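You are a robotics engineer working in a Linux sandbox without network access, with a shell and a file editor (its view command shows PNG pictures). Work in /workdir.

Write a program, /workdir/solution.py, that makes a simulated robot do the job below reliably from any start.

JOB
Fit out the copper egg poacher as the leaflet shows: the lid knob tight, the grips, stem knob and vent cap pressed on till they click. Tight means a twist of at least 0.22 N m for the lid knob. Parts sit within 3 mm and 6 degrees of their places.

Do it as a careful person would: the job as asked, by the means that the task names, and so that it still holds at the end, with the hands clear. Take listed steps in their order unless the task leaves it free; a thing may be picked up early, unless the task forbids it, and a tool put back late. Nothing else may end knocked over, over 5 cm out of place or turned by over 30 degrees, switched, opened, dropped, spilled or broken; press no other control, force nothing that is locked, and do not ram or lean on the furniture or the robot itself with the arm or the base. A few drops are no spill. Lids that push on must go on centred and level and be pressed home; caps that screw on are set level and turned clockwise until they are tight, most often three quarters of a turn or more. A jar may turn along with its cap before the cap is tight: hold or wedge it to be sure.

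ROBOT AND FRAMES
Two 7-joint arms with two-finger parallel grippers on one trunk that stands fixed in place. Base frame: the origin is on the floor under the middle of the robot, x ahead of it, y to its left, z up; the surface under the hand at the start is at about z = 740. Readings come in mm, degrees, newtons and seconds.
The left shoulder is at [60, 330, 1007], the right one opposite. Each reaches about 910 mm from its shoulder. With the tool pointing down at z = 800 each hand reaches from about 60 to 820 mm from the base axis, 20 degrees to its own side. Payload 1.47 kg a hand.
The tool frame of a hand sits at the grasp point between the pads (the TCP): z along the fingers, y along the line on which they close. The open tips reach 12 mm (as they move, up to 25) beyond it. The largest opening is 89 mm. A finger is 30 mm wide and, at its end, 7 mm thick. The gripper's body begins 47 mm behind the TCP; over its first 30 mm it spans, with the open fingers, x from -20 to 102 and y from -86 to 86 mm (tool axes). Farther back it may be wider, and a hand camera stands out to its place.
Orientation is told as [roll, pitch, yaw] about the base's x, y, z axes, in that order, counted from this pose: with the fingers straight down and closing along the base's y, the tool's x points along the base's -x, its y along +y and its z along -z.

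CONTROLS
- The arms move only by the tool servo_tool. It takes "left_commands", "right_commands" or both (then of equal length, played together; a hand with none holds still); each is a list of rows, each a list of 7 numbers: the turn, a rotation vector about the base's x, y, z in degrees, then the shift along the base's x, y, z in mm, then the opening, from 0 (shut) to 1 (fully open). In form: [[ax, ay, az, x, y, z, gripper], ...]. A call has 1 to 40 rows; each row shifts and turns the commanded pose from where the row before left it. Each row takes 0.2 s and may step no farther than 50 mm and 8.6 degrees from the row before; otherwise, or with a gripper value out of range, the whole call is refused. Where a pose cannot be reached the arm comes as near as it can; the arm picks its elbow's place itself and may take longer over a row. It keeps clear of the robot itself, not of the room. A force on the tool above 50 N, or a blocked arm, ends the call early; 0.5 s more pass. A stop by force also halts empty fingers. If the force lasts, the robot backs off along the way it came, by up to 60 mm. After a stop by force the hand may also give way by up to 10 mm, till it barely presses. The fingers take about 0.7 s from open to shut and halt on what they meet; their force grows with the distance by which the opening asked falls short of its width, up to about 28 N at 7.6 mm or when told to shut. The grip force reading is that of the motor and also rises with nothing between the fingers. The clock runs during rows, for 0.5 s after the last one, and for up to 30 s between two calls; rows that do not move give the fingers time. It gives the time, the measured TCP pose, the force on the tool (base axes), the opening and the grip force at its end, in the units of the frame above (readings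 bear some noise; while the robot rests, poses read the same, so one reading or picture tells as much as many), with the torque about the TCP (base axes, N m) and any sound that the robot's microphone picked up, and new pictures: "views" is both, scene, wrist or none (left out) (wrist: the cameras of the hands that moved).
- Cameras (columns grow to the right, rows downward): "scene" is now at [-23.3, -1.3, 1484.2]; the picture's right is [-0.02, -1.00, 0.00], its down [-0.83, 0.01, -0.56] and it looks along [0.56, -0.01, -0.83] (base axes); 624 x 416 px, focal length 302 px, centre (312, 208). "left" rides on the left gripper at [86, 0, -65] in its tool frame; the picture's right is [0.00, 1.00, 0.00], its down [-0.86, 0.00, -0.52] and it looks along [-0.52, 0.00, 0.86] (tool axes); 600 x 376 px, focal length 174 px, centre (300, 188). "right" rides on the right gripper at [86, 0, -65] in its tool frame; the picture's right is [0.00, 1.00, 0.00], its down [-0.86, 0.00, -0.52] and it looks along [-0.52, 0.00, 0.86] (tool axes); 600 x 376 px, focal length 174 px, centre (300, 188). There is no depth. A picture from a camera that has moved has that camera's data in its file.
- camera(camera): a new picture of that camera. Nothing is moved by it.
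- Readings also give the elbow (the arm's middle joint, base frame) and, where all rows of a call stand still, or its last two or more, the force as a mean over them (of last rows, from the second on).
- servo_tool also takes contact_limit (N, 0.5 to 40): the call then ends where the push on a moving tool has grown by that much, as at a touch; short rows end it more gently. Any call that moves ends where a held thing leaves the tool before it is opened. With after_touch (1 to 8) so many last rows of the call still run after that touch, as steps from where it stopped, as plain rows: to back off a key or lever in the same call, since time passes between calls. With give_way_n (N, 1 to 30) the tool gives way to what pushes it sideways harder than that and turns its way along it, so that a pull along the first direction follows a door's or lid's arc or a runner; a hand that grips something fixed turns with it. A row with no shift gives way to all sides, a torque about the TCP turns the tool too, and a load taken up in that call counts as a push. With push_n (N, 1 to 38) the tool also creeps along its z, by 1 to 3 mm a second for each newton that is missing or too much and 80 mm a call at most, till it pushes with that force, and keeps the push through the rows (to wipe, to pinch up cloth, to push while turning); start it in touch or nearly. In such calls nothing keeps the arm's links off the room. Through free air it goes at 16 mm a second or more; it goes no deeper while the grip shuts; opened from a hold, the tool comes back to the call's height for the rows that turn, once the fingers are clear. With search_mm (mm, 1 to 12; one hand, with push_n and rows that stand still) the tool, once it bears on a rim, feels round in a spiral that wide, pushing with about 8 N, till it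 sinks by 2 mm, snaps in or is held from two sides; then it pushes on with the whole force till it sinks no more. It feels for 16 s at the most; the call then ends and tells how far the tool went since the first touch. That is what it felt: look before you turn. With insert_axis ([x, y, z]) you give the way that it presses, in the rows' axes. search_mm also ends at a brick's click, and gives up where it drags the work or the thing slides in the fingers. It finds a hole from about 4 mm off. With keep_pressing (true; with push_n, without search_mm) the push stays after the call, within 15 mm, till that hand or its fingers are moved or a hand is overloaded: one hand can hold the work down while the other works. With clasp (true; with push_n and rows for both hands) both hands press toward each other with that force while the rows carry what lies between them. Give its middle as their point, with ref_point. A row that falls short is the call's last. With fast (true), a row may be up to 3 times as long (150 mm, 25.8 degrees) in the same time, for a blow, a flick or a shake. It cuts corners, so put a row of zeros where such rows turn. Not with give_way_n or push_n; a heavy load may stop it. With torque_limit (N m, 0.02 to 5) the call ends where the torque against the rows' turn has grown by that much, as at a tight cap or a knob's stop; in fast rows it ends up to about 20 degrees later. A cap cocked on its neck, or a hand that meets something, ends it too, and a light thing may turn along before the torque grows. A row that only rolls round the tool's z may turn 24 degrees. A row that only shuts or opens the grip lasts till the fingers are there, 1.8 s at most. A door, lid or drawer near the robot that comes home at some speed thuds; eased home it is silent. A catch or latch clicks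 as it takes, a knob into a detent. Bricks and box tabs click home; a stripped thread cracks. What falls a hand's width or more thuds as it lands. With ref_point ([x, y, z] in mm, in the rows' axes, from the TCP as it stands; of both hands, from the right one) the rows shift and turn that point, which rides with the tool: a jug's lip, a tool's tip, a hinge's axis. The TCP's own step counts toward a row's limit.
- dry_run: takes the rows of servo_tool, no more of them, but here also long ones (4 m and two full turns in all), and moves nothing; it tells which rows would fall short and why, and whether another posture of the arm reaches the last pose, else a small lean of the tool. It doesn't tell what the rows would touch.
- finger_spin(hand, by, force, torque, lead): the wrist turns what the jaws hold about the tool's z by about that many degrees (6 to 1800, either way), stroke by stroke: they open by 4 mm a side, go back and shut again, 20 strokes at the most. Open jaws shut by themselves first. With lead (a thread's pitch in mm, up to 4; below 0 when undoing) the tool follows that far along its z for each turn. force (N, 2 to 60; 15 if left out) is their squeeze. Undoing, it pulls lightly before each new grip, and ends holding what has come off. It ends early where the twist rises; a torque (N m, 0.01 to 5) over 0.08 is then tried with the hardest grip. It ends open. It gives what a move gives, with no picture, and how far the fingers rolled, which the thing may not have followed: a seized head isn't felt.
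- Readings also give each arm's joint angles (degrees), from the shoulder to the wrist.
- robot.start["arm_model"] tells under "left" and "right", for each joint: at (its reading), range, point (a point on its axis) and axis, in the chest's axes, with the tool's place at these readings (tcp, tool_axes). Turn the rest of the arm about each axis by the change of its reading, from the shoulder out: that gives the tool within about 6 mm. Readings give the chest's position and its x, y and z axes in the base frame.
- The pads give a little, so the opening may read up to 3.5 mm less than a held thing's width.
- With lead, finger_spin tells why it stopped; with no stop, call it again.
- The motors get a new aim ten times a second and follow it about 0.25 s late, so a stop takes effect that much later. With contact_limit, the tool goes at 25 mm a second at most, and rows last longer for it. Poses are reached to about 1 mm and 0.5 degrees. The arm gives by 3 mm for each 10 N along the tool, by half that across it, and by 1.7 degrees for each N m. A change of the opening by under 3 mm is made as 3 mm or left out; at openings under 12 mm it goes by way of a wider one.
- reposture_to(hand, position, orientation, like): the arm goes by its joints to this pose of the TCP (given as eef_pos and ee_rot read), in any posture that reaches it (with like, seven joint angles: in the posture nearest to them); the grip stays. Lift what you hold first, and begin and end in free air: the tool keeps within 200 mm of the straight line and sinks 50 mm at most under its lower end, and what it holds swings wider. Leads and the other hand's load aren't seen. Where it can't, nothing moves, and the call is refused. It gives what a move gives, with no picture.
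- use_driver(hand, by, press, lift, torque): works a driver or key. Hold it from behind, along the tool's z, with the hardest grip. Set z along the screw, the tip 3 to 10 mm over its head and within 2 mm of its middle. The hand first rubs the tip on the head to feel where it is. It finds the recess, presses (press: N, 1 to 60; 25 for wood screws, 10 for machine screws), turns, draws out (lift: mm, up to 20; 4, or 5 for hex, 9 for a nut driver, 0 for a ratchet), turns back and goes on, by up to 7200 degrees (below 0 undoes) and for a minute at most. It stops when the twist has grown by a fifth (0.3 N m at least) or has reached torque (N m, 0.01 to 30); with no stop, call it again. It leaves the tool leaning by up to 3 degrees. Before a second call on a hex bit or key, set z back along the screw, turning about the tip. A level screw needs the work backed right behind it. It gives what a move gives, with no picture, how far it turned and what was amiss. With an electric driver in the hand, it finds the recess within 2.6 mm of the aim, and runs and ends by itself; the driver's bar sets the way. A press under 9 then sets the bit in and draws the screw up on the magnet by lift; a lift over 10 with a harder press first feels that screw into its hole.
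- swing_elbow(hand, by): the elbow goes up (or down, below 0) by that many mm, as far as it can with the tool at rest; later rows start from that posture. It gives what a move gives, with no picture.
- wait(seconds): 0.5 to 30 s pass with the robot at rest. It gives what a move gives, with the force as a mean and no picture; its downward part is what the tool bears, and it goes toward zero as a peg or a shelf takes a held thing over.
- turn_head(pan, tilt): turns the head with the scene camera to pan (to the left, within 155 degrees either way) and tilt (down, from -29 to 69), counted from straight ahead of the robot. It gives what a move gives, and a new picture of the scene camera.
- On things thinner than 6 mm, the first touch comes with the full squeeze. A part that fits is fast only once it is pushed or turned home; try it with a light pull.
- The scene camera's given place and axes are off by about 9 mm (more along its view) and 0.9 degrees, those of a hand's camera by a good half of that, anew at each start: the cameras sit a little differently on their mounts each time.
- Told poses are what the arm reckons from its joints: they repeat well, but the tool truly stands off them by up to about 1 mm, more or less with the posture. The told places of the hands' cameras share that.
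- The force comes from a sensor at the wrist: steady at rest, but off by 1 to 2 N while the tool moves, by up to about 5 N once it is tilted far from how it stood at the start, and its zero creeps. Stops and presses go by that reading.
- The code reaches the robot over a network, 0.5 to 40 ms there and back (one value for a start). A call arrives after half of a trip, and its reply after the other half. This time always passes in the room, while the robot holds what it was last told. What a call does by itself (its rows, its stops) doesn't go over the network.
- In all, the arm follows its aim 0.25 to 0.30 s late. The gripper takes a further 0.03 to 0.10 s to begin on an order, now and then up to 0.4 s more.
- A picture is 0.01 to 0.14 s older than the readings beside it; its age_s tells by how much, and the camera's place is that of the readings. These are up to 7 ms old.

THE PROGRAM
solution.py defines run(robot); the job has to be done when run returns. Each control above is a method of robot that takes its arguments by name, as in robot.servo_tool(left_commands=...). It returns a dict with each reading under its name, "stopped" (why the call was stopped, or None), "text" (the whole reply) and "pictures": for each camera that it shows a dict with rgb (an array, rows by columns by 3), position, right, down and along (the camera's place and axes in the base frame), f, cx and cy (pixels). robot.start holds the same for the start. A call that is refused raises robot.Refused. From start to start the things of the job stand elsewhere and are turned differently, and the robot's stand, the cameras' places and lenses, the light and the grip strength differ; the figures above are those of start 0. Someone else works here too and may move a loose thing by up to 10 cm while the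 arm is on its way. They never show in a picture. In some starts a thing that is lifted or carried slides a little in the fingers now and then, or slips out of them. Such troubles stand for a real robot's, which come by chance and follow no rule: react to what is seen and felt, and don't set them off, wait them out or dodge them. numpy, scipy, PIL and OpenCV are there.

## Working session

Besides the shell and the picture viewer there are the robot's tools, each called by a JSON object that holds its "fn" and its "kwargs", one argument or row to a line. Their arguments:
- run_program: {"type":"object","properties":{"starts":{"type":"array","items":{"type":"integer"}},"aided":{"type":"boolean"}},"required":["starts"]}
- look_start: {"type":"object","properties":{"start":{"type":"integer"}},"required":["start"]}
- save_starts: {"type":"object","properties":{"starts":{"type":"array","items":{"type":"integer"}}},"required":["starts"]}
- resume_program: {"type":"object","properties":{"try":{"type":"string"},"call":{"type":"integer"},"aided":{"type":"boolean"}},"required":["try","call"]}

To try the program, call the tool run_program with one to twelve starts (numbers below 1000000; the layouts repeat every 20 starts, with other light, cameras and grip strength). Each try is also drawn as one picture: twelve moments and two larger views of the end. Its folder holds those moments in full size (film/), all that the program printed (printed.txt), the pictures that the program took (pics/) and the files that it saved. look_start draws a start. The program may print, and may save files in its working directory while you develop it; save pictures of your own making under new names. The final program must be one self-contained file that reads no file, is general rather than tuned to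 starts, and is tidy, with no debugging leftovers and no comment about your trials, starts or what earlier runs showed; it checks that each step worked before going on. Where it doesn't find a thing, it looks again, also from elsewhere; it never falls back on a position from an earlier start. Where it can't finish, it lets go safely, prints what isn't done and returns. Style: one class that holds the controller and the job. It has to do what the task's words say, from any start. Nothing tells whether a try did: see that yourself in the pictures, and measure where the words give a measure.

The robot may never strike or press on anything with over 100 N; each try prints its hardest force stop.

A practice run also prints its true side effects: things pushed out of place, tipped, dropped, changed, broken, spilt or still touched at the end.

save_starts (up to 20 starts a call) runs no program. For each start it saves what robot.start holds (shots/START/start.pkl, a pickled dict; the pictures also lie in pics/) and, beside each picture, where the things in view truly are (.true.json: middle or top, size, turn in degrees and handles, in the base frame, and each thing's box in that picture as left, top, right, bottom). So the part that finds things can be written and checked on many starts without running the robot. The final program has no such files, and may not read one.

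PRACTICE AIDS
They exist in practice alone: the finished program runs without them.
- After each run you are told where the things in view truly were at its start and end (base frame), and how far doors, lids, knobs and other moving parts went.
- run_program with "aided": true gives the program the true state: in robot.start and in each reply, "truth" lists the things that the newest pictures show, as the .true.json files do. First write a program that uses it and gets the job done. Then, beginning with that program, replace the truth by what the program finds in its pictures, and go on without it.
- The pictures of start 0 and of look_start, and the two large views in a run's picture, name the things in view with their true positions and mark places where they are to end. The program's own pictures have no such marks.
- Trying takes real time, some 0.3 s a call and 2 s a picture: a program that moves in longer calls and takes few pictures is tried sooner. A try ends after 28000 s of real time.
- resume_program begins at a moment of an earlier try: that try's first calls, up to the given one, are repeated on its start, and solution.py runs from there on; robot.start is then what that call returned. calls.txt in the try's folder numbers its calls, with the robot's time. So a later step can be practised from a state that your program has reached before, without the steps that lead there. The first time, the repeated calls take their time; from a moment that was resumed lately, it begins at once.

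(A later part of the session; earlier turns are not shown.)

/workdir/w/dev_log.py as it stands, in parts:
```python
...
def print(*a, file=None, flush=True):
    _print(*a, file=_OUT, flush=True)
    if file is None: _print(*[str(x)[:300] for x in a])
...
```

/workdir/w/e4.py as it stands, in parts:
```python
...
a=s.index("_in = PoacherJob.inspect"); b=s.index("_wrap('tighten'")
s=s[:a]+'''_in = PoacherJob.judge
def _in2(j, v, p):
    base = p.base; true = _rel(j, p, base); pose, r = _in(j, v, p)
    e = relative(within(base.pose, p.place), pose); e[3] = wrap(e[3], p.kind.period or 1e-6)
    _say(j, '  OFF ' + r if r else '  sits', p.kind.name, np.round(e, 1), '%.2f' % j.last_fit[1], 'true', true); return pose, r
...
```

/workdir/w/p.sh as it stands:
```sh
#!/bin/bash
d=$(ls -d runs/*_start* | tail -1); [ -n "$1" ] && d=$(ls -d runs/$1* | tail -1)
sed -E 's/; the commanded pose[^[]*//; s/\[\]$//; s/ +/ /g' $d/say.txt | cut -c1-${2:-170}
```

```bash
cd /workdir; w/p.sh 059_start210 190 | grep -B8 -A8 setback | head -60; echo ----; w/p.sh 059_start212 190 | grep -B8 -A12 "doesn't go"; echo ----; w/p.sh 059_start218 190 | grep -B6 -A10 "setback" | head -50; grep PECKS runs/059*/say.txt | cut -c10-; grep -c SEARCH runs/059*/say.txt | tr '\n' ' '
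```

```text
 76 #17 poacher [401.16 31.31 740. 88.39] d [-1.5 -0.86 0. -0.13] 0.67
 94 #19 took side grip right [ 335.6 -413.9 740. 164.3] yaw 164 lean 0 0 off [ 0.04 -0. 24.7 ] w 55.9
 115 #20 PECKS 5 side grip [-1.71 -0.42 0.5 ]
 115 #20 in [-1.71 -0.42 1.3 ] F [0.2 0.2 0.5] j3 18
 119 #20 pressed [397. -80.8 818.7] y-91.6 F[-4.9 -5. 16.5] T0.04 w55.9
 130 #22 poacher [400.68 31.83 740. 88.27] d [-0.48 0.52 0. -0.12] 0.65
 130 #22 == side grip call 66
 140 #24 poacher [401.68 31.59 740. 88.41] d [ 1.01 -0.24 0. 0.14] 0.67
setback: the right hand can't get a look at [245. 344. 755.]
 141 #24 == side grip call 71
 151 #26 poacher [401.92 31.92 740. 88.28] d [ 0.24 0.33 0. -0.12] 0.89
 151 #26 == side grip call 76
 173 #28 took side grip left [244.18 343.61 740. 64.44] yaw 64 lean 30 0 off [-14.42 -0. 25.74] w 55.9
 183 #28 set down [275. 470. 740. 109.44] yaw 109 pitch 30
 183 #28 == side grip call 91
 195 #30 poacher [402.34 32.57 740. 88.4 ] d [0.43 0.64 0. 0.12] 0.74
 212 #32 took side grip left [275.8 469.88 740. 109.76] yaw 110 lean 0 0 off [-0.11 0. 24.7 ] w 55.9
--
 930 #118 poacher [404.76 33.46 800. 268.14] d [ 1.68 -0.57 0. 0.9 ] 0.96
 930 #118 OFF out of true lid [-0.1 2.3 0. 0.9] 0.96 true 
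 942 #122 OFF out of true lid [-0. 2.3 0. 0.8] 0.90 true 
 958 #122 TRUED UP lid
 969 #126 sits lid [-1.1 -0.1 0. -0.6] 0.92 true 
 969 #126 == vent cap call 462
 975 #128 poacher [402.75 34.4 800. 266.94] d [-0.33 -0.41 0. 0.21] 0.91
 975 #128 sits lid [-1.2 0.2 0. -0.4] 0.91 true 
setback: there is no clear way for the left hand
 990 #130 == vent cap call 473
 1004 #132 poacher [402.81 34.67 800. 266.74] d [ 0.06 0.27 0. -0.2 ] 0.95
 1004 #132 == vent cap call 478
 1030 #134 took vent cap right [ 211.26 -322.46 740. 0. ] yaw -210 lean -30 0 off [14.21 0. 27.82] w 14.8
 1039 #134 set down [ 305. -310. 740. -0.] yaw -210 pitch -30
 1039 #134 == vent cap call 492
 1047 #136 poacher [401.69 34.08 800. 266.69] d [-1.12 -0.59 0. -0.04] 0.89
 1047 #136 sits lid [-1.3 0.2 0. -0.8] 0.90 true 
----
 464 #74 poacher [464.19 30.2 740. 90.12] d [0.1 0. 0. 0.01] 0.82
 464 #74 sits egg cup [ 0.4 -0.5 0. 0. ] 0.87 true 
 464 #74 == egg cup call 225
 474 #76 poacher [464.31 30.38 740. 90.1 ] d [ 0.12 0.19 0. -0.02] 0.77
 474 #76 sits rack [ 0.3 -0.7 0. -0.6] 0.90 true 
 493 #78 took egg cup left [390.22 545.1 740. 141.35] yaw 141 lean 0 0 off [17.99 0. 54.9 ] w 14.0
 569 #79 SEARCH [ 0.3 0.3 -1. ] [-0.1 -1.8 8.1] None 
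 570 #79 PECKS 21 egg cup [0.53 0.2 6.7 ]
setback: the egg cup doesn't go in
 570 #79 == egg cup call 281
 580 #79 set down [395. 515. 740. 141.35] yaw 141 pitch 0
 580 #79 == egg cup call 286 lost egg cup
 589 #81 poacher [463.2 29.93 740. 87.16] d [-1.11 -0.45 0. -2.94] 0.81
 589 #81 == egg cup call 291 lost egg cup
 602 #85 leads egg cup [388. 522. 770. 0.41]
 619 #91 identify egg cup [388. 522. 770.] [392. 520. 741. 143. 0. -0.] tilt 0 sc 0.89 
 619 #91 == egg cup call 311
 638 #93 poacher [463.21 29.83 740. 87.15] d [ 0.02 -0.1 0. -0.01] 0.79
 638 #93 sits rack [ 0.4 1.3 0. -2.3] 0.82 true 
 657 #95 took egg cup left [392.04 520.43 740. 143.83] yaw 144 lean 0 0 off [17.99 0. 55.5 ] w 14.0
 667 #96 in [0.39 0.46 0.4 ] F [ 0. 0.1 -0.1] j3 33
----
 630 #93 poacher [420.66 23.42 800. 268.97] d [-0.09 0.1 0. 0.02] 0.96
 630 #93 sits collar [0.1 0.2 0. 0. ] 0.51 true 
 630 #93 == lid knob call 297
 641 #95 poacher [420.82 23.34 800. 268.67] d [ 0.16 -0.08 0. -0.3 ] 0.90
 641 #95 sits lid [-0.1 -0.2 0. -0.1] 0.90 true 
 662 #97 MISS [ 284.69 -279.01 774.45] yaw 180 lean 0 0 width 33.5 last ('short by', array([ 0.01, 0.01, -1.15]), 'w', 0.0)
setback: the right hand missed the lid knob
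 662 #97 == lid knob call 311 lost lid knob
 672 #99 poacher [421.26 23.62 800. 268.85] d [0.44 0.27 0. 0.19] 0.94
 672 #99 == lid knob call 317 lost lid knob
 682 #103 leads lid knob [ 287.5 -352.5 753.5 0.41] [377.5 -67.5 753.5 0.21] [371.47 -94.01 783.5 0.18] [408.97 -71.51 746. 0.16]
 698 #109 identify lid knob [ 288. -352. 754.] [ 286. -344. 739. -11. -1. -1.] tilt 1 sc 0.91 
 698 #109 == lid knob call 339
 714 #111 poacher [421.22 23.46 800. 268.31] d [-0.04 -0.15 0. -0.54] 0.95
 714 #111 sits lid [-0.1 -0.2 0. -0.1] 0.94 true 
setback: the left hand can't get a look at [ 286. -344. 766.]
 716 #111 == lid knob call 345
 728 #113 poacher [421.21 23.49 800. 268.66] d [-0. 0.02 0. 0.08] 0.93
 728 #113 == lid knob call 350
 751 #115 took lid knob right [ 285.68 -343.15 740. -11. ] yaw 30 lean 8 0 off [-2.23 -0. 34.32] w 33.5
 761 #115 set down [ 305. -400. 740. -11.] yaw 30 pitch 8
 761 #115 == lid knob call 364
 772 #117 poacher [420.93 23.36 800. 268.73] d [-0.28 -0.12 0. 0.07] 0.89
 772 #117 sits lid [-0.1 -0.2 0. 0. ] 0.89 true 
 790 #119 took lid knob right [ 304.83 -399.53 740. -11. ] yaw 150 lean 0 0 off [-0.17 -0. 34. ] w 33.5
 800 #120 in [ 0.42 -0.04 4. ] F [ 0. -0.9 0.4] j3 25
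start1068/say.txt:  210 #29     PECKS 6 side grip [-0.58 -0.83  0.5 ]
start1068/say.txt:  736 #104     PECKS 2 lid knob [ 0.74 -0.07  0.2 ]
start203/say.txt:  363 #63     PECKS 5 side grip [-0.95  0.65  0.4 ]
start210/say.txt:  115 #20     PECKS 5 side grip [-1.71 -0.42  0.5 ]
start210/say.txt:  234 #33     PECKS 6 side grip [-0.57 -0.61  0.3 ]
start210/say.txt:  826 #116     PECKS 12 lid knob [-1.22  1.21 -0.3 ]
start211/say.txt:  648 #89     PECKS 5 collar [-1.38 -0.14  0.1 ]
start211/say.txt:  705 #96     PECKS 5 lid knob [-1.37  0.34 -0.3 ]
start211/say.txt:  898 #111     PECKS 4 vent cap [-0.22  0.82 -0.3 ]
start212/say.txt:  570 #79     PECKS 21 egg cup [0.53 0.2  6.7 ]
start212/say.txt:  926 #131     PECKS 4 lid knob [-0.45  1.51  0.4 ]
start214/say.txt:  347 #47     PECKS 5 stem knob [-0.48  0.56  0.2 ]
start214/say.txt:  756 #105     PECKS 4 collar [-0.08  1.19  0.3 ]
start214/say.txt:  807 #112     PECKS 2 lid knob [ 1.   -0.23  0.1 ]
start215/say.txt:  285 #34     PECKS 20 rack [ 0.73 -4.52  1.9 ]
start216/say.txt:  274 #34     PECKS 20 rack [ 0.83 -3.76  0.5 ]
start216/say.txt:  367 #49     PECKS 2 stem knob [ 0.7  -0.16  0.4 ]
start217/say.txt:  887 #119     PECKS 4 vent cap [ 0.02  0.68 -0.3 ]
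runs/059_start1068/say.txt:0 runs/059_start203/say.txt:0 runs/059_start206/say.txt:0 runs/059_start210/say.txt:0 runs/059_start211/say.txt:0 runs/059_start212/say.txt:1 runs/059_start213/say.txt:0 runs/059_start214/say.txt:0 runs/059_start215/say.txt:1 runs/059_start216/say.txt:1 runs/059_start217/say.txt:0 runs/059_start218/say.txt:0 
```

```bash
cd /workdir; cat > w/ends.py <<'E'
import sys,glob,cv2,numpy as np,os
tiles=[]
for d in sorted(sum((glob.glob('runs/'+a+'*') for a in sys.argv[1:]),[])):
    p=sorted(x for x in glob.glob(d+'/pics/*.png'))[-1]
    im=cv2.imread(p); im=cv2.resize(im[0:300,100:500],(400,300)); cv2.putText(im,d[5:],(4,16),0,0.55,(0,255,255),2); tiles.append(im)
while len(tiles)%4: tiles.append(np.zeros_like(tiles[0]))
cv2.imwrite('w/ends.png',np.vstack([np.hstack(tiles[i:i+4]) for i in range(0,len(tiles),4)]))
E
python3 w/ends.py 059
```

```text
(no output)
```

View /workdir/w/ends.png

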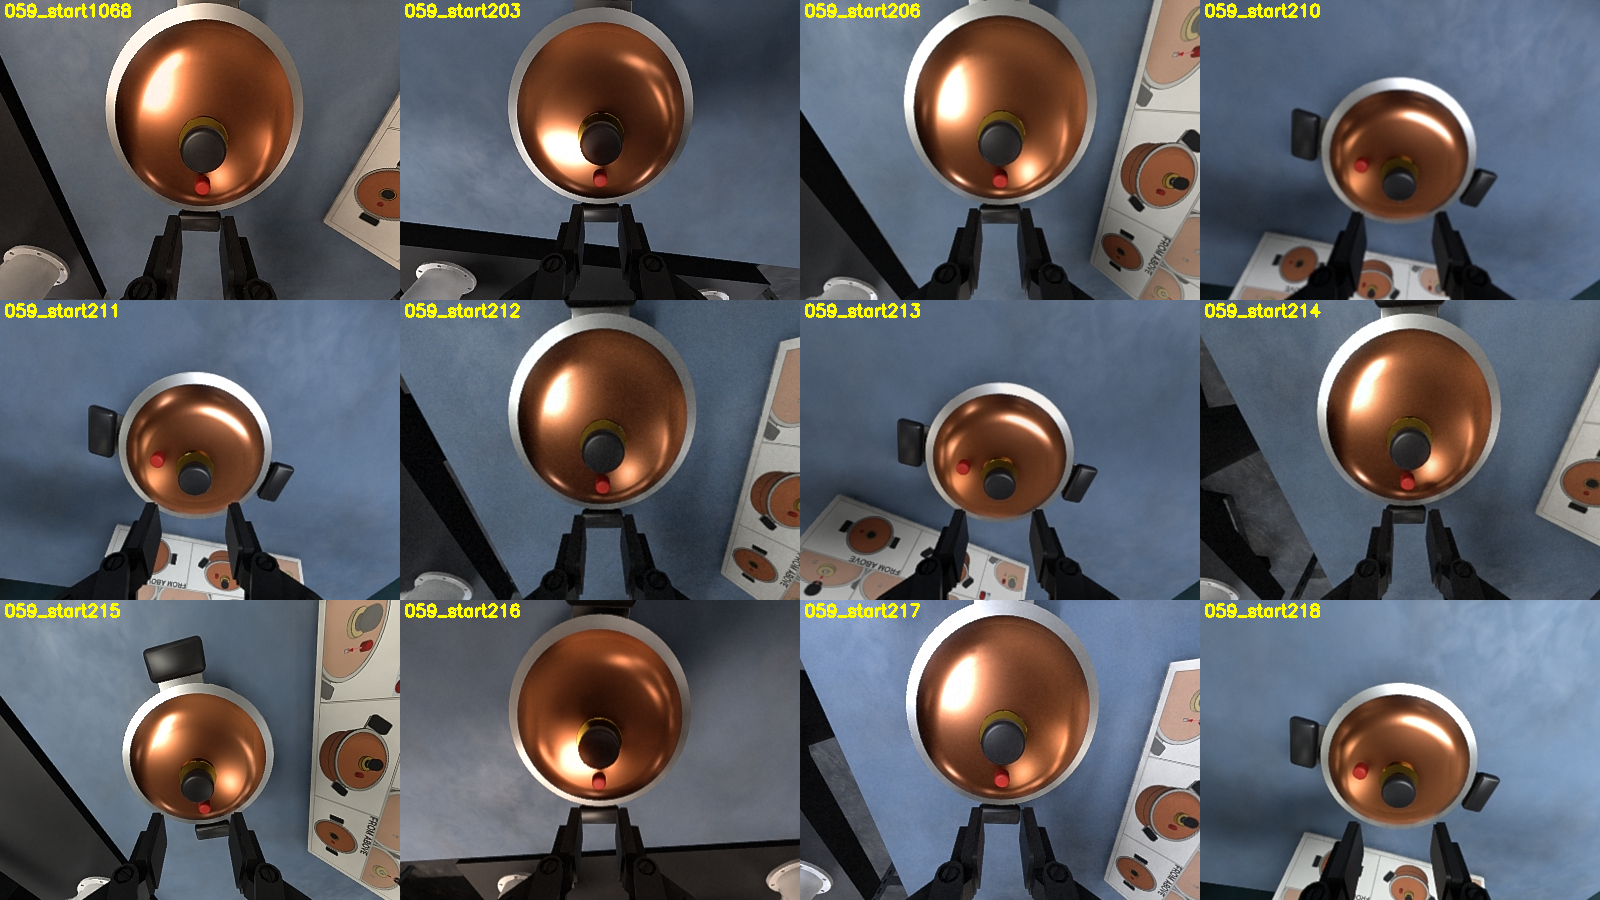

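```bash
cd /workdir; for s in 215 216; do w/p.sh 059_start$s 190 | grep -B5 -A8 "PECKS 20"; echo; done; grep -h "SEARCH" -B1 runs/049*/say.txt runs/051*/say.txt | grep -A1 -E "took (rack|egg|lid) [lrc]" | cut -c1-170
```

```text
 175 #29 poacher [414.98 -19.73 740. 90.29] d [-0.37 0.34 0. 0.65] 0.67
 175 #29 == rack call 86
 185 #31 poacher [414.22 -19.1 740. 90.33] d [-0.76 0.64 0. 0.04] 0.86
 204 #33 took rack left [561.83 240.98 740. 29.14] yaw 180 lean 0 0 off [-0.17 0. 29.8 ] w 12.9
 285 #34 SEARCH [ 0.4 -4.6 -4.1] [3.8 1.9 3.7] None 
 285 #34 PECKS 20 rack [ 0.73 -4.52 1.9 ]
 285 #34 in [ 0.73 -4.52 1.9 ] F [3.8 1.9 3.7] j3 14
 297 #36 poacher [416.14 -22.71 740. 86.4 ] d [ 1.92 -3.61 0. -3.93] 0.83
 297 #36 OFF out of true rack [-0.9 1.3 0. 2.8] 0.92 true 
 311 #40 OFF out of true rack [-0.8 1.4 0. 2.8] 0.92 true 
 328 #40 TRUED UP rack
 340 #44 sits rack [-0.5 0. 0. -0.2] 0.91 true 
 340 #44 == stem knob call 172
 354 #46 poacher [415.97 -22.57 740. 86.39] d [-0.18 0.14 0. -0.01] 0.83

 170 #29 poacher [441.63 101.11 740. 176.85] d [ 0.51 -1.24 0. 1.24] 0.78
 170 #29 == rack call 87
 180 #31 poacher [440.2 101.68 740. 176.94] d [-1.43 0.57 0. 0.1 ] 0.73
 198 #33 took rack left [595.65 335.5 740. 28.67] yaw 180 lean 0 0 off [ 0.15 -0. 30. ] w 12.7
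 274 #34 SEARCH [ 0.1 -3.9 -5. ] [ 4.9 -0.7 5.3] None 
 274 #34 PECKS 20 rack [ 0.83 -3.76 0.5 ]
 274 #34 in [ 0.83 -3.76 0.5 ] F [ 4.9 -0.7 5.3] j3 15
 284 #36 poacher [441.87 98.35 740. 174.1 ] d [ 1.68 -3.33 0. -2.84] 0.75
 284 #36 OFF out of true rack [1.7 0.6 0. 3.5] 0.92 true 
 297 #40 OFF out of true rack [1.5 0.5 0. 3.5] 0.90 true 
 314 #40 TRUED UP rack
 325 #44 sits rack [ 0.7 0.1 0. -0.1] 0.90 true 
 325 #44 == stem knob call 173
 338 #46 poacher [441.75 98.02 740. 174.13] d [-0.12 -0.33 0. 0.03] 0.74
```

```bash
cd /workdir; ls runs/059_start215/pics | sed -n 60,72p; python3 - <<'E'
import cv2,glob,numpy as np
T=[]
for s,n in ((215,33),(216,33),(212,78)):
    p=sorted(glob.glob(f'/workdir/runs/059_start{s}/pics/*.png'))
    p=[x for x in p if '/000_' not in x]
    print(p[n]); T.append(cv2.imread(p[n]))
cv2.imwrite('/workdir/w/a.png',np.hstack(T))
E
```

```text
095_right.png
106_right.json
106_right.png
108_right.json
108_right.png
112_left.json
112_left.png
114_left.json
114_left.png
118_left.json
118_left.png
120_left.json
120_left.png
/workdir/runs/059_start215/pics/127_left.png
/workdir/runs/059_start216/pics/129_left.png
/workdir/runs/059_start212/pics/279_left.png
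```

View /workdir/w/a.png

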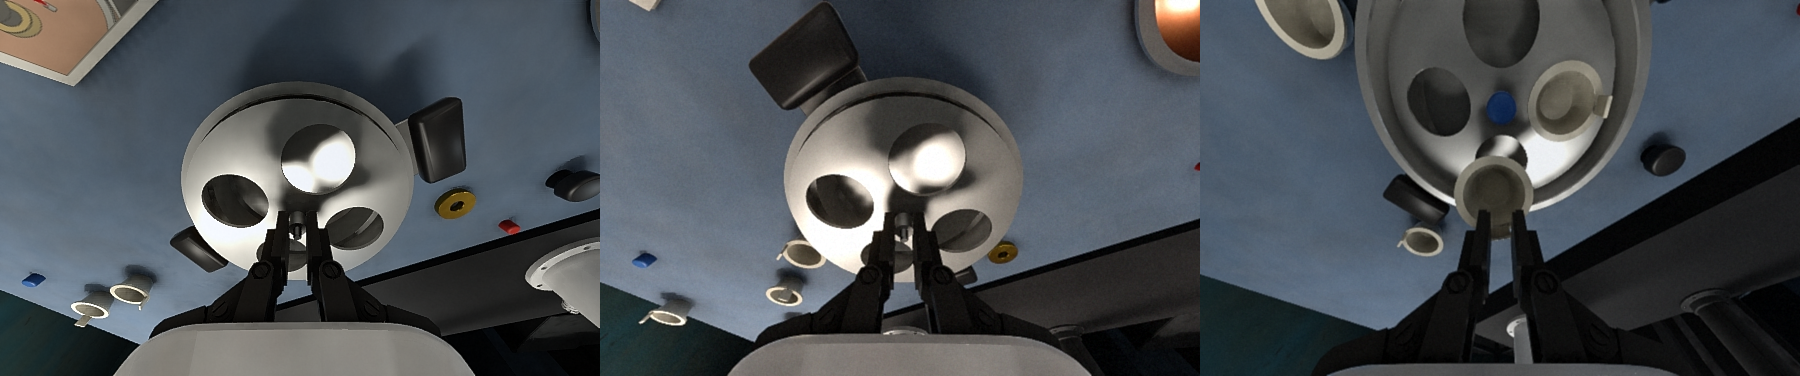

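{"fn": "run_program", "kwargs": {
  "starts": [219,220,221,222,223,224,225,226,227,228,229,230]
}}

```text
start 219: the program ran to its end; ended at 1264 s after 616 calls; force stops 0; side effects: none; picture: runs/060_start219/film.png
truly, at the start (base frame, mm): copper pan middle [415.0, 80.0, 773.0], turned -90.0 degrees; cup rack middle [601.0, 448.0, 752.0], turned 74.0 degrees; egg cup middle [248.0, 276.0, 761.0], turned -32.0 degrees; egg cup middle [370.0, 586.0, 761.0], turned -31.0 degrees; egg cup middle [554.0, 261.0, 761.0], turned -51.0 degrees; egg cup middle [340.0, 279.0, 761.0], turned 85.0 degrees; copper lid middle [433.0, -282.0, 762.0], turned 144.0 degrees; brass knob collar middle [242.0, -106.0, 744.0], turned 47.0 degrees; side grip middle [564.0, 20.0, 747.0], turned 137.0 degrees; side grip middle [537.0, -101.0, 747.0], turned 155.0 degrees; stem knob middle [424.0, 298.0, 747.0], turned -76.0 degrees; lid knob middle [448.0, -104.0, 753.0], turned -126.0 degrees; vent cap middle [315.0, -96.0, 747.0], turned 165.0 degrees; leaflet middle [724.0, 22.0, 873.0], turned -91.0 degrees
truly, at the end (base frame, mm): copper pan middle [417.0, 83.0, 773.0], turned -91.0 degrees; copper lid middle [418.0, 84.0, 822.0], turned -90.0 degrees; brass knob collar middle [417.0, 84.0, 828.0], turned 46.0 degrees; side grip middle [418.0, 195.0, 802.0], turned 90.0 degrees; side grip middle [416.0, -29.0, 802.0], turned 89.0 degrees; lid knob middle [418.0, 84.0, 846.0], turned -112.0 degrees; vent cap middle [417.0, 42.0, 831.0], turned -166.0 degrees; stitched buffing mop middle [380.0, -690.0, 1111.0], turned -150.0 degrees
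setback: the side grip doesn't go in
setback: the lid slid in the right hand
the poacher is fitted out
cpu 116

start 220: the program ran to its end; ended at 1153 s after 554 calls; force stops 0; side effects: none; picture: runs/060_start220/film.png
truly, at the start (base frame, mm): copper pan middle [486.0, -44.0, 773.0], turned -90.0 degrees; cup rack middle [617.0, 385.0, 752.0], turned 114.0 degrees; egg cup middle [386.0, 163.0, 761.0], turned 164.0 degrees; egg cup middle [457.0, 321.0, 761.0], turned -9.0 degrees; egg cup middle [347.0, 315.0, 761.0], turned -47.0 degrees; egg cup middle [548.0, 138.0, 761.0], turned -40.0 degrees; copper lid middle [522.0, -398.0, 762.0], turned -100.0 degrees; brass knob collar middle [522.0, -232.0, 744.0], turned -102.0 degrees; side grip middle [297.0, -28.0, 747.0], turned -169.0 degrees; side grip middle [341.0, -160.0, 747.0], turned 143.0 degrees; stem knob middle [366.0, -5.0, 747.0], turned -38.0 degrees; lid knob middle [357.0, -334.0, 753.0], turned -94.0 degrees; vent cap middle [451.0, -214.0, 747.0], turned 8.0 degrees; leaflet middle [720.0, -20.0, 873.0], turned -94.0 degrees
truly, at the end (base frame, mm): copper pan middle [486.0, -43.0, 773.0], turned -90.0 degrees; cup rack middle [486.0, -43.0, 794.0], turned 90.0 degrees; egg cup middle [452.0, -9.0, 782.0], turned 135.0 degrees; egg cup middle [520.0, -76.0, 782.0], turned -46.0 degrees; egg cup middle [452.0, -77.0, 782.0], turned -135.0 degrees; egg cup middle [520.0, -8.0, 782.0], turned 46.0 degrees; copper lid middle [486.0, -42.0, 822.0], turned -90.0 degrees; brass knob collar middle [486.0, -41.0, 828.0], turned -74.0 degrees; side grip middle [485.0, 69.0, 802.0], turned -89.0 degrees; side grip middle [486.0, -155.0, 802.0], turned 89.0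 degrees; stem knob middle [486.0, -43.0, 805.0], turned -39.0 degrees; lid knob middle [486.0, -42.0, 846.0], turned -81.0 degrees
setback: the left hand missed the rack
setback: the rack slipped out of the left hand
the poacher is fitted out
cpu 130

start 221: the program ran to its end; ended at 1006 s after 491 calls; force stops 0; side effects: none; picture: runs/060_start221/film.png
truly, at the start (base frame, mm): copper pan middle [565.0, -20.0, 773.0], turned -90.0 degrees; cup rack middle [637.0, 255.0, 752.0], turned -73.0 degrees; egg cup middle [397.0, 173.0, 761.0], turned -19.0 degrees; egg cup middle [405.0, 290.0, 761.0], turned 7.0 degrees; egg cup middle [560.0, 487.0, 761.0], turned 110.0 degrees; egg cup middle [489.0, 159.0, 761.0], turned 77.0 degrees; copper lid middle [551.0, -304.0, 762.0], turned -94.0 degrees; brass knob collar middle [378.0, -245.0, 744.0], turned 5.0 degrees; side grip middle [392.0, 42.0, 747.0], turned -43.0 degrees; side grip middle [707.0, 47.0, 747.0], turned -148.0 degrees; stem knob middle [587.0, 386.0, 747.0], turned -85.0 degrees; lid knob middle [402.0, -367.0, 753.0], turned -140.0 degrees; vent cap middle [402.0, -105.0, 747.0], turned 154.0 degrees
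truly, at the end (base frame, mm): copper pan middle [565.0, -19.0, 773.0], turned -90.0 degrees; cup rack middle [566.0, -19.0, 794.0], turned -90.0 degrees; egg cup middle [532.0, -53.0, 782.0], turned -136.0 degrees; egg cup middle [600.0, -54.0, 782.0], turned -46.0 degrees; egg cup middle [533.0, 15.0, 782.0], turned 134.0 degrees; egg cup middle [601.0, 14.0, 782.0], turned 44.0 degrees; copper lid middle [566.0, -19.0, 822.0], turned -89.0 degrees; brass knob collar middle [566.0, -19.0, 828.0], turned 36.0 degrees; side grip middle [565.0, -131.0, 802.0], turned -91.0 degrees; side grip middle [565.0, 93.0, 802.0], turned -89.0 degrees; stem knob middle [566.0, -19.0, 805.0], turned -115.0 degrees; lid knob middle [566.0, -19.0, 846.0], turned -127.0 degrees; vent cap middle [567.0, -61.0, 831.0], turned 154.0 degrees
setback: the side grip slipped out of the right hand
setback: the side grip slipped out of the left hand
the poacher is fitted out
cpu 94

start 222: the program ran to its end; ended at 922 s after 427 calls; force stops 0; side effects: none; picture: runs/060_start222/film.png
truly, at the start (base frame, mm): copper pan middle [464.0, 161.0, 773.0], turned -172.0 degrees; cup rack middle [443.0, 402.0, 752.0], turned -43.0 degrees; egg cup middle [272.0, 352.0, 761.0], turned -7.0 degrees; egg cup middle [243.0, 597.0, 761.0], turned -10.0 degrees; egg cup middle [487.0, 574.0, 761.0], turned 124.0 degrees; egg cup middle [259.0, 434.0, 761.0], turned 177.0 degrees; copper lid middle [484.0, -169.0, 762.0], turned -91.0 degrees; brass knob collar middle [305.0, -155.0, 744.0], turned -53.0 degrees; side grip middle [255.0, 171.0, 747.0], turned 115.0 degrees; side grip middle [318.0, -33.0, 747.0], turned 73.0 degrees; stem knob middle [319.0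, 549.0, 747.0], turned 62.0 degrees; lid knob middle [289.0, -266.0, 753.0], turned -157.0 degrees; vent cap middle [217.0, -203.0, 747.0], turned -28.0 degrees; leaflet middle [744.0, 179.0, 873.0], turned -96.0 degrees
truly, at the end (base frame, mm): copper pan middle [465.0, 163.0, 773.0], turned -173.0 degrees; copper lid middle [466.0, 163.0, 822.0], turned -173.0 degrees; brass knob collar middle [466.0, 163.0, 828.0], turned -46.0 degrees; side grip middle [577.0, 177.0, 802.0], turned -173.0 degrees; side grip middle [354.0, 149.0, 802.0], turned -173.0 degrees; lid knob middle [466.0, 163.0, 846.0], turned -134.0 degrees; vent cap middle [424.0, 158.0, 831.0], turned 9.0 degrees; stitched buffing mop middle [380.0, -640.0, 1111.0], turned -150.0 degrees
the poacher is fitted out
cpu 81

start 223: the program ran to its end; ended at 813 s after 366 calls; force stops 0; side effects: none; picture: runs/060_start223/film.png
truly, at the start (base frame, mm): copper pan middle [475.0, 31.0, 773.0], turned -169.0 degrees; cup rack middle [531.0, 399.0, 752.0], turned 78.0 degrees; egg cup middle [490.0, 555.0, 761.0], turned -37.0 degrees; egg cup middle [309.0, 297.0, 761.0], turned 13.0 degrees; egg cup middle [291.0, 403.0, 761.0], turned 97.0 degrees; egg cup middle [384.0, 212.0, 761.0], turned 23.0 degrees; copper lid middle [495.0, -298.0, 762.0], turned 50.0 degrees; brass knob collar middle [316.0, -270.0, 744.0], turned 96.0 degrees; side grip middle [295.0, 84.0, 747.0], turned -28.0 degrees; side grip middle [285.0, -12.0, 747.0], turned -173.0 degrees; stem knob middle [376.0, 324.0, 747.0], turned 152.0 degrees; lid knob middle [298.0, -349.0, 753.0], turned -95.0 degrees; vent cap middle [588.0, -141.0, 747.0], turned 58.0 degrees; leaflet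 middle [785.0, 95.0, 873.0], turned -90.0 degrees
truly, at the end (base frame, mm): copper pan middle [477.0, 33.0, 773.0], turned -170.0 degrees; cup rack middle [476.0, 33.0, 794.0], turned 10.0 degrees; egg cup middle [448.0, -7.0, 782.0], turned -125.0 degrees; egg cup middle [516.0, 5.0, 782.0], turned -34.0 degrees; egg cup middle [504.0, 72.0, 782.0], turned 56.0 degrees; egg cup middle [436.0, 60.0, 782.0], turned 145.0 degrees; copper lid middle [479.0, 34.0, 822.0], turned -168.0 degrees; brass knob collar middle [479.0, 34.0, 828.0], turned 137.0 degrees; side grip middle [587.0, 53.0, 802.0], turned 11.0 degrees; side grip middle [367.0, 13.0, 802.0], turned -171.0 degrees; stem knob middle [476.0, 33.0, 805.0], turned 103.0 degrees; lid knob middle [479.0, 34.0, 846.0], turned -67.0 degrees
the poacher is fitted out
cpu 71

start 224: the program ran to its end; ended at 965 s after 442 calls; force stops 0; side effects: none; picture: runs/060_start224/film.png
truly, at the start (base frame, mm): copper pan middle [438.0, 90.0, 773.0], turned -83.0 degrees; cup rack middle [504.0, 347.0, 752.0], turned 78.0 degrees; egg cup middle [260.0, 481.0, 761.0], turned -19.0 degrees; egg cup middle [250.0, 394.0, 761.0], turned -7.0 degrees; egg cup middle [305.0, 578.0, 761.0], turned 100.0 degrees; egg cup middle [354.0, 333.0, 761.0], turned 104.0 degrees; copper lid middle [468.0, -185.0, 762.0], turned 157.0 degrees; brass knob collar middle [289.0, -150.0, 744.0], turned -89.0 degrees; side grip middle [252.0, 257.0, 747.0], turned -164.0 degrees; side grip middle [272.0, 154.0, 747.0], turned 165.0 degrees; stem knob middle [321.0, 263.0, 747.0], turned 117.0 degrees; lid knob middle [317.0, -377.0, 753.0], turned 93.0 degrees; vent cap middle [224.0, -232.0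, 747.0], turned 39.0 degrees; leaflet middle [727.0, 92.0, 873.0], turned -88.0 degrees
truly, at the end (base frame, mm): copper pan middle [437.0, 90.0, 773.0], turned -83.0 degrees; copper lid middle [437.0, 89.0, 822.0], turned -83.0 degrees; brass knob collar middle [437.0, 89.0, 828.0], turned -83.0 degrees; side grip middle [451.0, -21.0, 802.0], turned 97.0 degrees; side grip middle [423.0, 201.0, 802.0], turned -83.0 degrees; lid knob middle [437.0, 89.0, 846.0], turned 143.0 degrees; vent cap middle [442.0, 48.0, 831.0], turned 46.0 degrees
the poacher is fitted out
cpu 87

start 225: the program ran to its end; ended at 927 s after 430 calls; force stops 0; side effects: none; picture: runs/060_start225/film.png
truly, at the start (base frame, mm): copper pan middle [415.0, -70.0, 773.0], turned -90.0 degrees; cup rack middle [498.0, 192.0, 752.0], turned 22.0 degrees; egg cup middle [256.0, -44.0, 761.0], turned -72.0 degrees; egg cup middle [503.0, 381.0, 761.0], turned 89.0 degrees; egg cup middle [290.0, 401.0, 761.0], turned 76.0 degrees; egg cup middle [297.0, 189.0, 761.0], turned -18.0 degrees; copper lid middle [397.0, -391.0, 762.0], turned -4.0 degrees; brass knob collar middle [240.0, -260.0, 744.0], turned 78.0 degrees; side grip middle [574.0, -58.0, 747.0], turned -97.0 degrees; side grip middle [571.0, -195.0, 747.0], turned 43.0 degrees; stem knob middle [333.0, 258.0, 747.0], turned -3.0 degrees; vent cap middle [339.0, -267.0, 747.0], turned 177.0 degrees; leaflet middle [737.0, -125.0, 873.0], turned -92.0 degrees
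truly, at the end (base frame, mm): copper pan middle [415.0, -69.0, 773.0], turned -90.0 degrees; copper lid middle [416.0, -69.0, 822.0], turned -90.0 degrees; brass knob collar middle [416.0, -69.0, 828.0], turned 105.0 degrees; side grip middle [414.0, 43.0, 802.0], turned -89.0 degrees; side grip middle [416.0, -181.0, 802.0], turned 89.0 degrees; lid knob middle [416.0, -69.0, 846.0], turned 160.0 degrees; vent cap middle [416.0, -111.0, 831.0], turned -154.0 degrees
the poacher is fitted out
cpu 84

start 226: the program ran to its end; ended at 1087 s after 520 calls; force stops 0; side effects: none; picture: runs/060_start226/film.png
truly, at the start (base frame, mm): copper pan middle [487.0, 40.0, 773.0], turned 84.0 degrees; cup rack middle [665.0, 324.0, 752.0], turned -178.0 degrees; egg cup middle [422.0, 279.0, 761.0], turned -145.0 degrees; egg cup middle [403.0, 374.0, 761.0], turned -65.0 degrees; egg cup middle [315.0, 306.0, 761.0], turned -1.0 degrees; egg cup middle [319.0, 173.0, 761.0], turned 120.0 degrees; copper lid middle [505.0, -270.0, 762.0], turned -10.0 degrees; brass knob collar middle [290.0, -225.0, 744.0], turned -129.0 degrees; side grip middle [331.0, 51.0, 747.0], turned 151.0 degrees; side grip middle [285.0, -112.0, 747.0], turned -60.0 degrees; stem knob middle [334.0, 463.0, 747.0], turned -106.0 degrees; lid knob middle [339.0, -319.0, 753.0], turned 54.0 degrees; vent cap middle [284.0, -442.0, 747.0], turned 107.0 degrees; leaflet middle [744.0, -67.0, 873.0], turned -90.0 degrees
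truly, at the end (base frame, mm): copper pan middle [487.0, 41.0, 773.0], turned 83.0 degrees; copper lid middle [488.0, 42.0, 822.0], turned -97.0 degrees; brass knob collar middle [488.0, 42.0, 828.0], turned -100.0 degrees; side grip middle [501.0, 153.0, 802.0], turned 84.0 degrees; side grip middle [473.0, -70.0, 802.0], turned -97.0 degrees; lid knob middle [488.0, 42.0, 846.0], turned 92.0 degrees; vent cap middle [483.0, 0.0, 831.0], turned 160.0 degrees
setback: the right hand missed the side grip
setback: the collar slipped out of the right hand
the poacher is fitted out
cpu 99

start 227: the program ran to its end; ended at 1323 s after 637 calls; force stops 0; side effects: none; picture: runs/060_start227/film.png
truly, at the start (base frame, mm): copper pan middle [517.0, -90.0, 773.0], turned -90.0 degrees; cup rack middle [720.0, 253.0, 752.0], turned -94.0 degrees; egg cup middle [398.0, 162.0, 761.0], turned -11.0 degrees; egg cup middle [356.0, 9.0, 761.0], turned 86.0 degrees; egg cup middle [499.0, 444.0, 761.0], turned 128.0 degrees; egg cup middle [678.0, -38.0, 761.0], turned 5.0 degrees; copper lid middle [598.0, -362.0, 762.0], turned 91.0 degrees; brass knob collar middle [399.0, -453.0, 744.0], turned 112.0 degrees; side grip middle [537.0, 179.0, 747.0], turned -49.0 degrees; side grip middle [505.0, 94.0, 747.0], turned -120.0 degrees; stem knob middle [606.0, 102.0, 747.0], turned -43.0 degrees; lid knob middle [330.0, -290.0, 753.0], turned 174.0 degrees; vent cap middle [345.0, -381.0, 747.0], turned -166.0 degrees
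truly, at the end (base frame, mm): copper pan middle [517.0, -90.0, 773.0], turned -89.0 degrees; cup rack middle [517.0, -91.0, 794.0], turned -89.0 degrees; egg cup middle [552.0, -125.0, 782.0], turned -44.0 degrees; egg cup middle [551.0, -56.0, 782.0], turned 46.0 degrees; egg cup middle [483.0, -57.0, 782.0], turned 136.0 degrees; egg cup middle [484.0, -125.0, 782.0], turned -134.0 degrees; copper lid middle [517.0, -91.0, 822.0], turned -88.0 degrees; brass knob collar middle [517.0, -91.0, 828.0], turned 173.0 degrees; side grip middle [515.0, 22.0, 802.0], turned -89.0 degrees; side grip middle [519.0, -202.0, 802.0], turned -90.0 degrees; stem knob middle [517.0, -91.0, 805.0], turned -42.0 degrees; lid knob middle [517.0, -91.0, 846.0], turned -171.0 degrees
the poacher is fitted out
cpu 161

start 228: the program ran to its end; ended at 947 s after 435 calls; force stops 0; side effects: none; picture: runs/060_start228/film.png
truly, at the start (base frame, mm): copper pan middle [410.0, -32.0, 773.0], turned -90.0 degrees; cup rack middle [510.0, 211.0, 752.0], turned -85.0 degrees; egg cup middle [330.0, 258.0, 761.0], turned -53.0 degrees; egg cup middle [441.0, 438.0, 761.0], turned -145.0 degrees; egg cup middle [313.0, 355.0, 761.0], turned -81.0 degrees; egg cup middle [260.0, 148.0, 761.0], turned 39.0 degrees; copper lid middle [525.0, -339.0, 762.0], turned 73.0 degrees; brass knob collar middle [249.0, 20.0, 744.0], turned -74.0 degrees; side grip middle [555.0, 7.0, 747.0], turned 94.0 degrees; side grip middle [240.0, -49.0, 747.0], turned -99.0 degrees; stem knob middle [221.0, 287.0, 747.0], turned -139.0 degrees; lid knob middle [341.0, -355.0, 753.0], turned -125.0 degrees; vent cap middle [277.0, -205.0, 747.0], turned -174.0 degrees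; leaflet middle [734.0, 14.0, 873.0], turned -95.0 degrees
truly, at the end (base frame, mm): copper pan middle [409.0, -31.0, 773.0], turned -91.0 degrees; cup rack middle [409.0, -30.0, 794.0], turned -91.0 degrees; egg cup middle [443.0, -65.0, 782.0], turned -45.0 degrees; egg cup middle [376.0, 4.0, 782.0], turned 134.0 degrees; egg cup middle [374.0, -64.0, 782.0], turned -135.0 degrees; egg cup middle [444.0, 3.0, 782.0], turned 44.0 degrees; copper lid middle [410.0, -30.0, 822.0], turned -91.0 degrees; brass knob collar middle [410.0, -30.0, 828.0], turned -106.0 degrees; side grip middle [412.0, 81.0, 802.0], turned 89.0 degrees; side grip middle [406.0, -143.0, 802.0], turned -92.0 degrees; stem knob middle [409.0, -30.0, 805.0], turned -169.0 degrees; lid knob middle [410.0, -30.0, 846.0], turned -81.0 degrees; vent cap middle [409.0, -72.0, 831.0], turned -173.0 degrees; stitched buffing mop middle [380.0, -790.0, 1111.0], turned -150.0 degrees
the poacher is fitted out
cpu 88

start 229: the program ran to its end; ended at 1064 s after 506 calls; force stops 0; side effects: none; picture: runs/060_start229/film.png
truly, at the start (base frame, mm): copper pan middle [720.0, 99.0, 773.0], turned 178.0 degrees; cup rack middle [710.0, 318.0, 752.0], turned -79.0 degrees; egg cup middle [501.0, 421.0, 761.0], turned 89.0 degrees; egg cup middle [524.0, 275.0, 761.0], turned 87.0 degrees; egg cup middle [501.0, 516.0, 761.0], turned -22.0 degrees; egg cup middle [519.0, 155.0, 761.0], turned 56.0 degrees; copper lid middle [715.0, -225.0, 762.0], turned 70.0 degrees; brass knob collar middle [476.0, -153.0, 744.0], turned 2.0 degrees; side grip middle [522.0, 73.0, 747.0], turned 85.0 degrees; side grip middle [509.0, -98.0, 747.0], turned 98.0 degrees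; stem knob middle [740.0, 460.0, 747.0], turned -4.0 degrees; lid knob middle [550.0, -424.0, 753.0], turned -51.0 degrees; vent cap middle [565.0, -349.0, 747.0], turned -27.0 degrees
truly, at the end (base frame, mm): copper pan middle [621.0, 20.0, 773.0], turned -94.0 degrees; cup rack middle [620.0, 20.0, 794.0], turned -94.0 degrees; egg cup middle [657.0, 52.0, 782.0], turned 39.0 degrees; egg cup middle [589.0, 56.0, 782.0], turned 130.0 degrees; egg cup middle [652.0, -16.0, 782.0], turned -50.0 degrees; egg cup middle [584.0, -12.0, 782.0], turned -139.0 degrees; copper lid middle [622.0, 20.0, 822.0], turned -96.0 degrees; brass knob collar middle [622.0, 20.0, 828.0], turned -4.0 degrees; side grip middle [629.0, 132.0, 802.0], turned 87.0 degrees; side grip middle [613.0, -92.0, 802.0], turned 85.0 degrees; stem knob middle [620.0, 20.0, 805.0], turned -38.0 degrees; lid knob middle [622.0, 20.0, 846.0], turned -44.0 degrees
the poacher is fitted out
cpu 91

start 230: the program ran to its end; ended at 1427 s after 689 calls; force stops 0; side effects: none; picture: runs/060_start230/film.png
truly, at the start (base frame, mm): copper pan middle [401.0, 31.0, 773.0], turned -92.0 degrees; cup rack middle [509.0, 451.0, 752.0], turned 82.0 degrees; egg cup middle [243.0, 115.0, 761.0], turned 155.0 degrees; egg cup middle [341.0, 368.0, 761.0], turned 140.0 degrees; egg cup middle [557.0, 283.0, 761.0], turned -78.0 degrees; egg cup middle [322.0, 238.0, 761.0], turned -79.0 degrees; copper lid middle [530.0, -343.0, 762.0], turned -44.0 degrees; brass knob collar middle [464.0, -136.0, 744.0], turned 179.0 degrees; side grip middle [243.0, 342.0, 747.0], turned 64.0 degrees; side grip middle [336.0, -414.0, 747.0], turned -16.0 degrees; stem knob middle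 [552.0, 134.0, 747.0], turned -172.0 degrees; lid knob middle [236.0, -216.0, 753.0], turned -174.0 degrees; vent cap middle [211.0, -323.0, 747.0], turned -19.0 degrees; leaflet middle [742.0, 26.0, 873.0], turned -92.0 degrees
truly, at the end (base frame, mm): copper pan middle [398.0, 29.0, 773.0], turned -96.0 degrees; copper lid middle [398.0, 30.0, 822.0], turned -96.0 degrees; brass knob collar middle [398.0, 30.0, 828.0], turned -158.0 degrees; side grip middle [410.0, 141.0, 802.0], turned 84.0 degrees; side grip middle [385.0, -82.0, 802.0], turned 84.0 degrees; lid knob middle [398.0, 30.0, 846.0], turned -170.0 degrees; vent cap middle [394.0, -12.0, 831.0], turned 36.0 degrees; stitched buffing mop middle [580.0, -740.0, 1111.0], turned 170.0 degrees
setback: there is no clear way for the right hand
setback: the side grip slipped out of the left hand
setback: the right hand can't get a look at [238. 371. 830.]
setback: there is no clear way for the right hand
setback: the side grip slipped out of the left hand
setback: the left hand missed the stem knob
setback: there is no clear way for the left hand
the poacher is fitted out
cpu 144
```

```bash
cd /workdir; w/p.sh 060_start230 170 | head -75; echo ...;  w/p.sh 060_start230 170 | tail -24 | head -8; echo ------; w/p.sh 060_start219 190 | grep -B8 -A22 "doesn't go"
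```

```text
 0 #0 == side grip call 0
 61 #15 survey stem(551,133,0) side(243,342,64) egg(242,115,156) egg(322,240,283) pan(401,31,88) rack(510,452,82) egg(558,283,280) egg(341,368,140) lid(236,-215,-10) coll
 61 #15 == side grip call 33 lost side grip
 61 #15 == side grip call 33
 76 #17 poacher [401.29 31.58 740. 88.37] d [ 0.3 0.73 0. -0.07] 0.73
 93 #19 took side grip right [ 336.32 -413.34 740. 164.24] yaw 164 lean 0 0 off [-0.57 0. 24.4 ] w 56.0
 104 #20 in [-0.12 0.4 1.2 ] F [-0.2 0.1 0.7] j3 20
 108 #20 pressed [398.3 -79.6 818.5] y-91.6 F[-6. -3.6 16.7] T0.05 w56.0
 119 #22 poacher [400.92 32.19 740. 88.92] d [-0.37 0.6 0. 0.55] 0.79
 119 #22 == side grip call 58
 129 #24 poacher [401.51 32.3 740. 89.01] d [0.59 0.12 0. 0.09] 0.74
setback: there is no clear way for the right hand
 139 #26 == side grip call 68
 153 #28 poacher [400.87 31.12 740. 88.76] d [-0.64 -1.18 0. -0.25] 0.89
 153 #28 == side grip call 74
 176 #30 took side grip left [243.53 342.1 740. 64.32] yaw 64 lean 30 0 off [-14.29 -0. 24.77] w 56.0
 176 #30 ! stopped in row 4 (left hand): the held thing left the tool[] [238.0, 371.1, 792.9]
setback: the side grip slipped out of the left hand
 180 #30 == side grip call 87 lost side grip
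 188 #32 poacher [400.75 31.15 740. 88.82] d [-0.12 0.03 0. 0.06] 0.88
 188 #32 == side grip call 92 lost side grip
setback: the right hand can't get a look at [238. 371. 830.]
 192 #32 == side grip call 94
 200 #34 poacher [400.81 31.11 740. 88.85] d [ 0.06 -0.04 0. 0.03] 0.88
 200 #34 == side grip call 98
 250 #49 survey stem(552,135,-2) egg(242,115,155) egg(322,239,282) pan(401,31,89) rack(510,452,82) egg(558,283,279) egg(341,368,139) lid(237,-215,-15) collar(464,-135,3) 
 250 #49 == side grip call 130 lost side grip
 250 #49 == side grip call 130
 262 #51 poacher [401.24 32.3 740. 88.97] d [0.43 1.19 0. 0.12] 0.74
setback: there is no clear way for the right hand
 272 #53 == side grip call 140
 286 #55 poacher [400.89 31.08 740. 88.82] d [-0.35 -1.22 0. -0.15] 0.88
 286 #55 == side grip call 146
 306 #57 took side grip left [238.99 338.51 740. 55.11] yaw 55 lean 16 0 off [-8.98 0. 25.83] w 56.0
 317 #57 set down [275. 470. 740. 100.11] yaw 100 pitch 16
 317 #57 == side grip call 159
 328 #59 poacher [400.92 31.52 740. 88.92] d [0.03 0.44 0. 0.09] 0.74
 345 #61 took side grip left [275.68 469.85 740. 100.44] yaw 100 lean 0 0 off [ 0.16 -0. 24.5 ] w 56.0
 345 #61 ! stopped in row 8 (left hand): the held thing left the tool[] [422.6, 366.5, 806.4]
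setback: the side grip slipped out of the left hand
 350 #61 == side grip call 174 lost side grip
 358 #63 poacher [400.77 31.07 740. 88.79] d [-0.14 -0.45 0. -0.12] 0.88
 358 #63 == side grip call 179 lost side grip
 371 #67 leads side grip [394. 414. 746. 0.26] [364. 402. 746. 0.2] [478. 384. 746. 0.19] [436. 438. 746. 0.19]
 388 #73 identify side grip [394. 414. 746.] [378. 411. 740. -73. -2. 0.] tilt 2 sc 0.90 
 388 #73 == side grip call 199
 406 #75 took side grip left [378.67 411.05 740. 106.9 ] yaw -163 lean 0 -0 off [-7.25 0. 26.8 ] w 28.1
 415 #75 set down [350. 485. 740. 106.9] yaw -163 pitch 0
 415 #75 == side grip call 212
 423 #77 poacher [400.9 31.48 740. 88.85] d [0.13 0.41 0. 0.06] 0.79
 441 #79 took side grip left [349.82 484.95 740. 107.19] yaw 107 lean 0 0 off [ 0.38 0. 24.4 ] w 56.0
 451 #80 in [-0.26 -0.04 1.5 ] F [ 0.5 -0.2 0.6] j3 25
 455 #80 pressed [403.7 143.6 818.6] y88.8 F[-4.3 3.7 16. ] T-0.08 w56.0
 466 #82 poacher [400.34 31.27 740. 88.44] d [-0.56 -0.22 0. -0.41] 0.77
 466 #82 == rack call 237
 477 #84 poacher [400.5 31.28 740. 88.39] d [ 0.16 0.01 0. -0.05] 0.89
 496 #86 took rack left [508.98 451.15 740. 81.66] yaw 210 lean 0 0 off [-0.04 0. 29.1 ] w 12.8
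 577 #87 SEARCH [-5.1 -1.4 -4.8] [ 0. -3.3 7.4] None 
 577 #87 PECKS 20 rack [-4.22 -1.75 0.4 ]
 577 #87 in [-4.22 -1.75 0.4 ] F [ 0. -3.3 7.4] j3 25
 588 #89 poacher [397.2 29.6 740. 83.78] d [-3.3 -1.68 0. -4.61] 0.87
 588 #89 OFF out of true rack [0.2 1.6 0. 1.6] 0.92 true 
 601 #93 sits rack [0. 1.5 0. 1.5] 0.93 true 
 601 #93 == stem knob call 306
 609 #95 poacher [397.19 29.57 740. 83.79] d [-0.01 -0.03 0. 0.01] 0.89
 609 #95 OFF out of true rack [0.1 1.7 0. 1.5] 0.94 true 
 622 #99 sits rack [0.1 1.5 0. 1.6] 0.91 true 
 642 #101 MISS [551.33 133.38 767.29] yaw 150 lean 0 0 width 19.5 last ('short by', array([ 0.17, 0.12, -0.19]), 'w', 0.0)
setback: the left hand missed the stem knob
 642 #101 == stem knob call 328 lost stem knob
 653 #103 poacher [397.44 29.58 740. 83.76] d [ 0.26 0.01 0. -0.03] 0.81
 653 #103 == stem knob call 334 lost stem knob
 665 #107 leads stem knob [592. 58. 746. 0.5]
 684 #113 identify stem knob [592. 58. 746.] [591. 58. 739. 95. -2. -2.] tilt 3 sc 0.97 
 684 #113 == stem knob call 356
...
 1265 #181 OFF out of true lid [ 2.3 1.2 0. -0. ] 0.97 true 
 1277 #185 OFF out of true lid [1.8 1.3 0. 0.2] 0.92 true 
 1292 #185 TRUED UP lid
 1304 #189 sits lid [-0. -0.1 0. -0.8] 0.93 true 
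 1304 #189 == vent cap call 631
 1310 #191 poacher [397.66 28.99 800. 263.06] d [ 0.17 -0.14 0. 0.13] 0.91
 1310 #191 sits lid [ 0.2 0. 0. -0.6] 0.91 true 
setback: there is no clear way for the left hand
------
 0 #0 == side grip call 0
 55 #15 survey stem(425,298,0) vent(315,-95,12) egg(340,280,83) egg(247,277,328) lid(448,-104,1) pan(416,80,90) rack(602,449,74) egg(556,261,305) egg(372,586,326) collar(242,-105,3) side(563
 55 #15 == side grip call 33 lost side grip
 55 #15 == side grip call 33
 72 #17 poacher [416.04 80.47 740. 90.21] d [0.18 0.37 0. 0.01] 0.81
 89 #19 took side grip left [ 538.13 -101.07 740. 155.47] yaw 155 lean 0 0 off [ 0.33 -0. 24.3 ] w 56.1
 164 #20 SEARCH [-0.3 -0.7 -0.2] [ 0.9 -1.2 8.5] None 
 166 #20 PECKS 21 side grip [-0.03 -1.19 4.3 ]
setback: the side grip doesn't go in
 166 #20 == side grip call 89
 176 #20 set down [ 530. -145. 740. 155.47] yaw 155 pitch 0
 176 #20 == side grip call 94 lost side grip
 186 #22 poacher [416.24 80.77 740. 90.21] d [ 0.2 0.3 0. -0. ] 0.93
 186 #22 == side grip call 99 lost side grip
 200 #26 leads side grip [ 526. -162. 746. 0.32] [ 538. -132. 746. 0.29] [414.24 -5.23 746. 0.2 ] [502. 78. 764. 0.18]
 217 #32 identify side grip [ 526. -162. 746.] [ 530. -144. 740. -24. 1. 1.] tilt 1 sc 0.89 
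 217 #32 == side grip call 120
 227 #34 poacher [415.41 81.17 740. 90.02] d [-0.83 0.4 0. -0.19] 0.77
 244 #36 took side grip right [ 530.1 -144.31 740. 155.53] yaw 336 lean 0 0 off [-0.1 0. 24.5] w 56.1
 253 #37 in [ 0.15 -0.07 1.1 ] F [ 0.3 0.1 -0.2] j3 -3
 257 #37 pressed [416.3 -30.4 818.3] y-89.6 F[-4.5 -5.4 15.8] T0.10 w56.1
 269 #39 poacher [415.43 81.81 740. 90.39] d [0.02 0.64 0. 0.38] 0.74
 269 #39 == side grip call 145
 278 #41 poacher [415.66 81.88 740. 90.6 ] d [0.23 0.07 0. 0.21] 0.87
 298 #43 took side grip right [563.68 20.45 740. 137.24] yaw 317 lean 0 0 off [-0.02 -0. 25. ] w 56.1
 307 #44 in [ 0.02 -0.1 1.2 ] F [0.4 0.1 0. ] j3 -2
 316 #44 pressed [415.9 202.7 808.1] y-89.2 F[-0.6 5.4 19.5] T-0.04 w56.1
 327 #46 poacher [415.66 83.04 740. 89.52] d [ 0. 1.16 0. -1.08] 0.76
 327 #46 == rack call 174
 339 #48 poacher [416.61 82.74 740. 89.41] d [ 0.95 -0.3 0. -0.11] 0.73
 358 #50 took rack left [601.74 448.01 740. 74.09] yaw 210 lean 0 0 off [-0.07 0. 29.7 ] w 12.9
```

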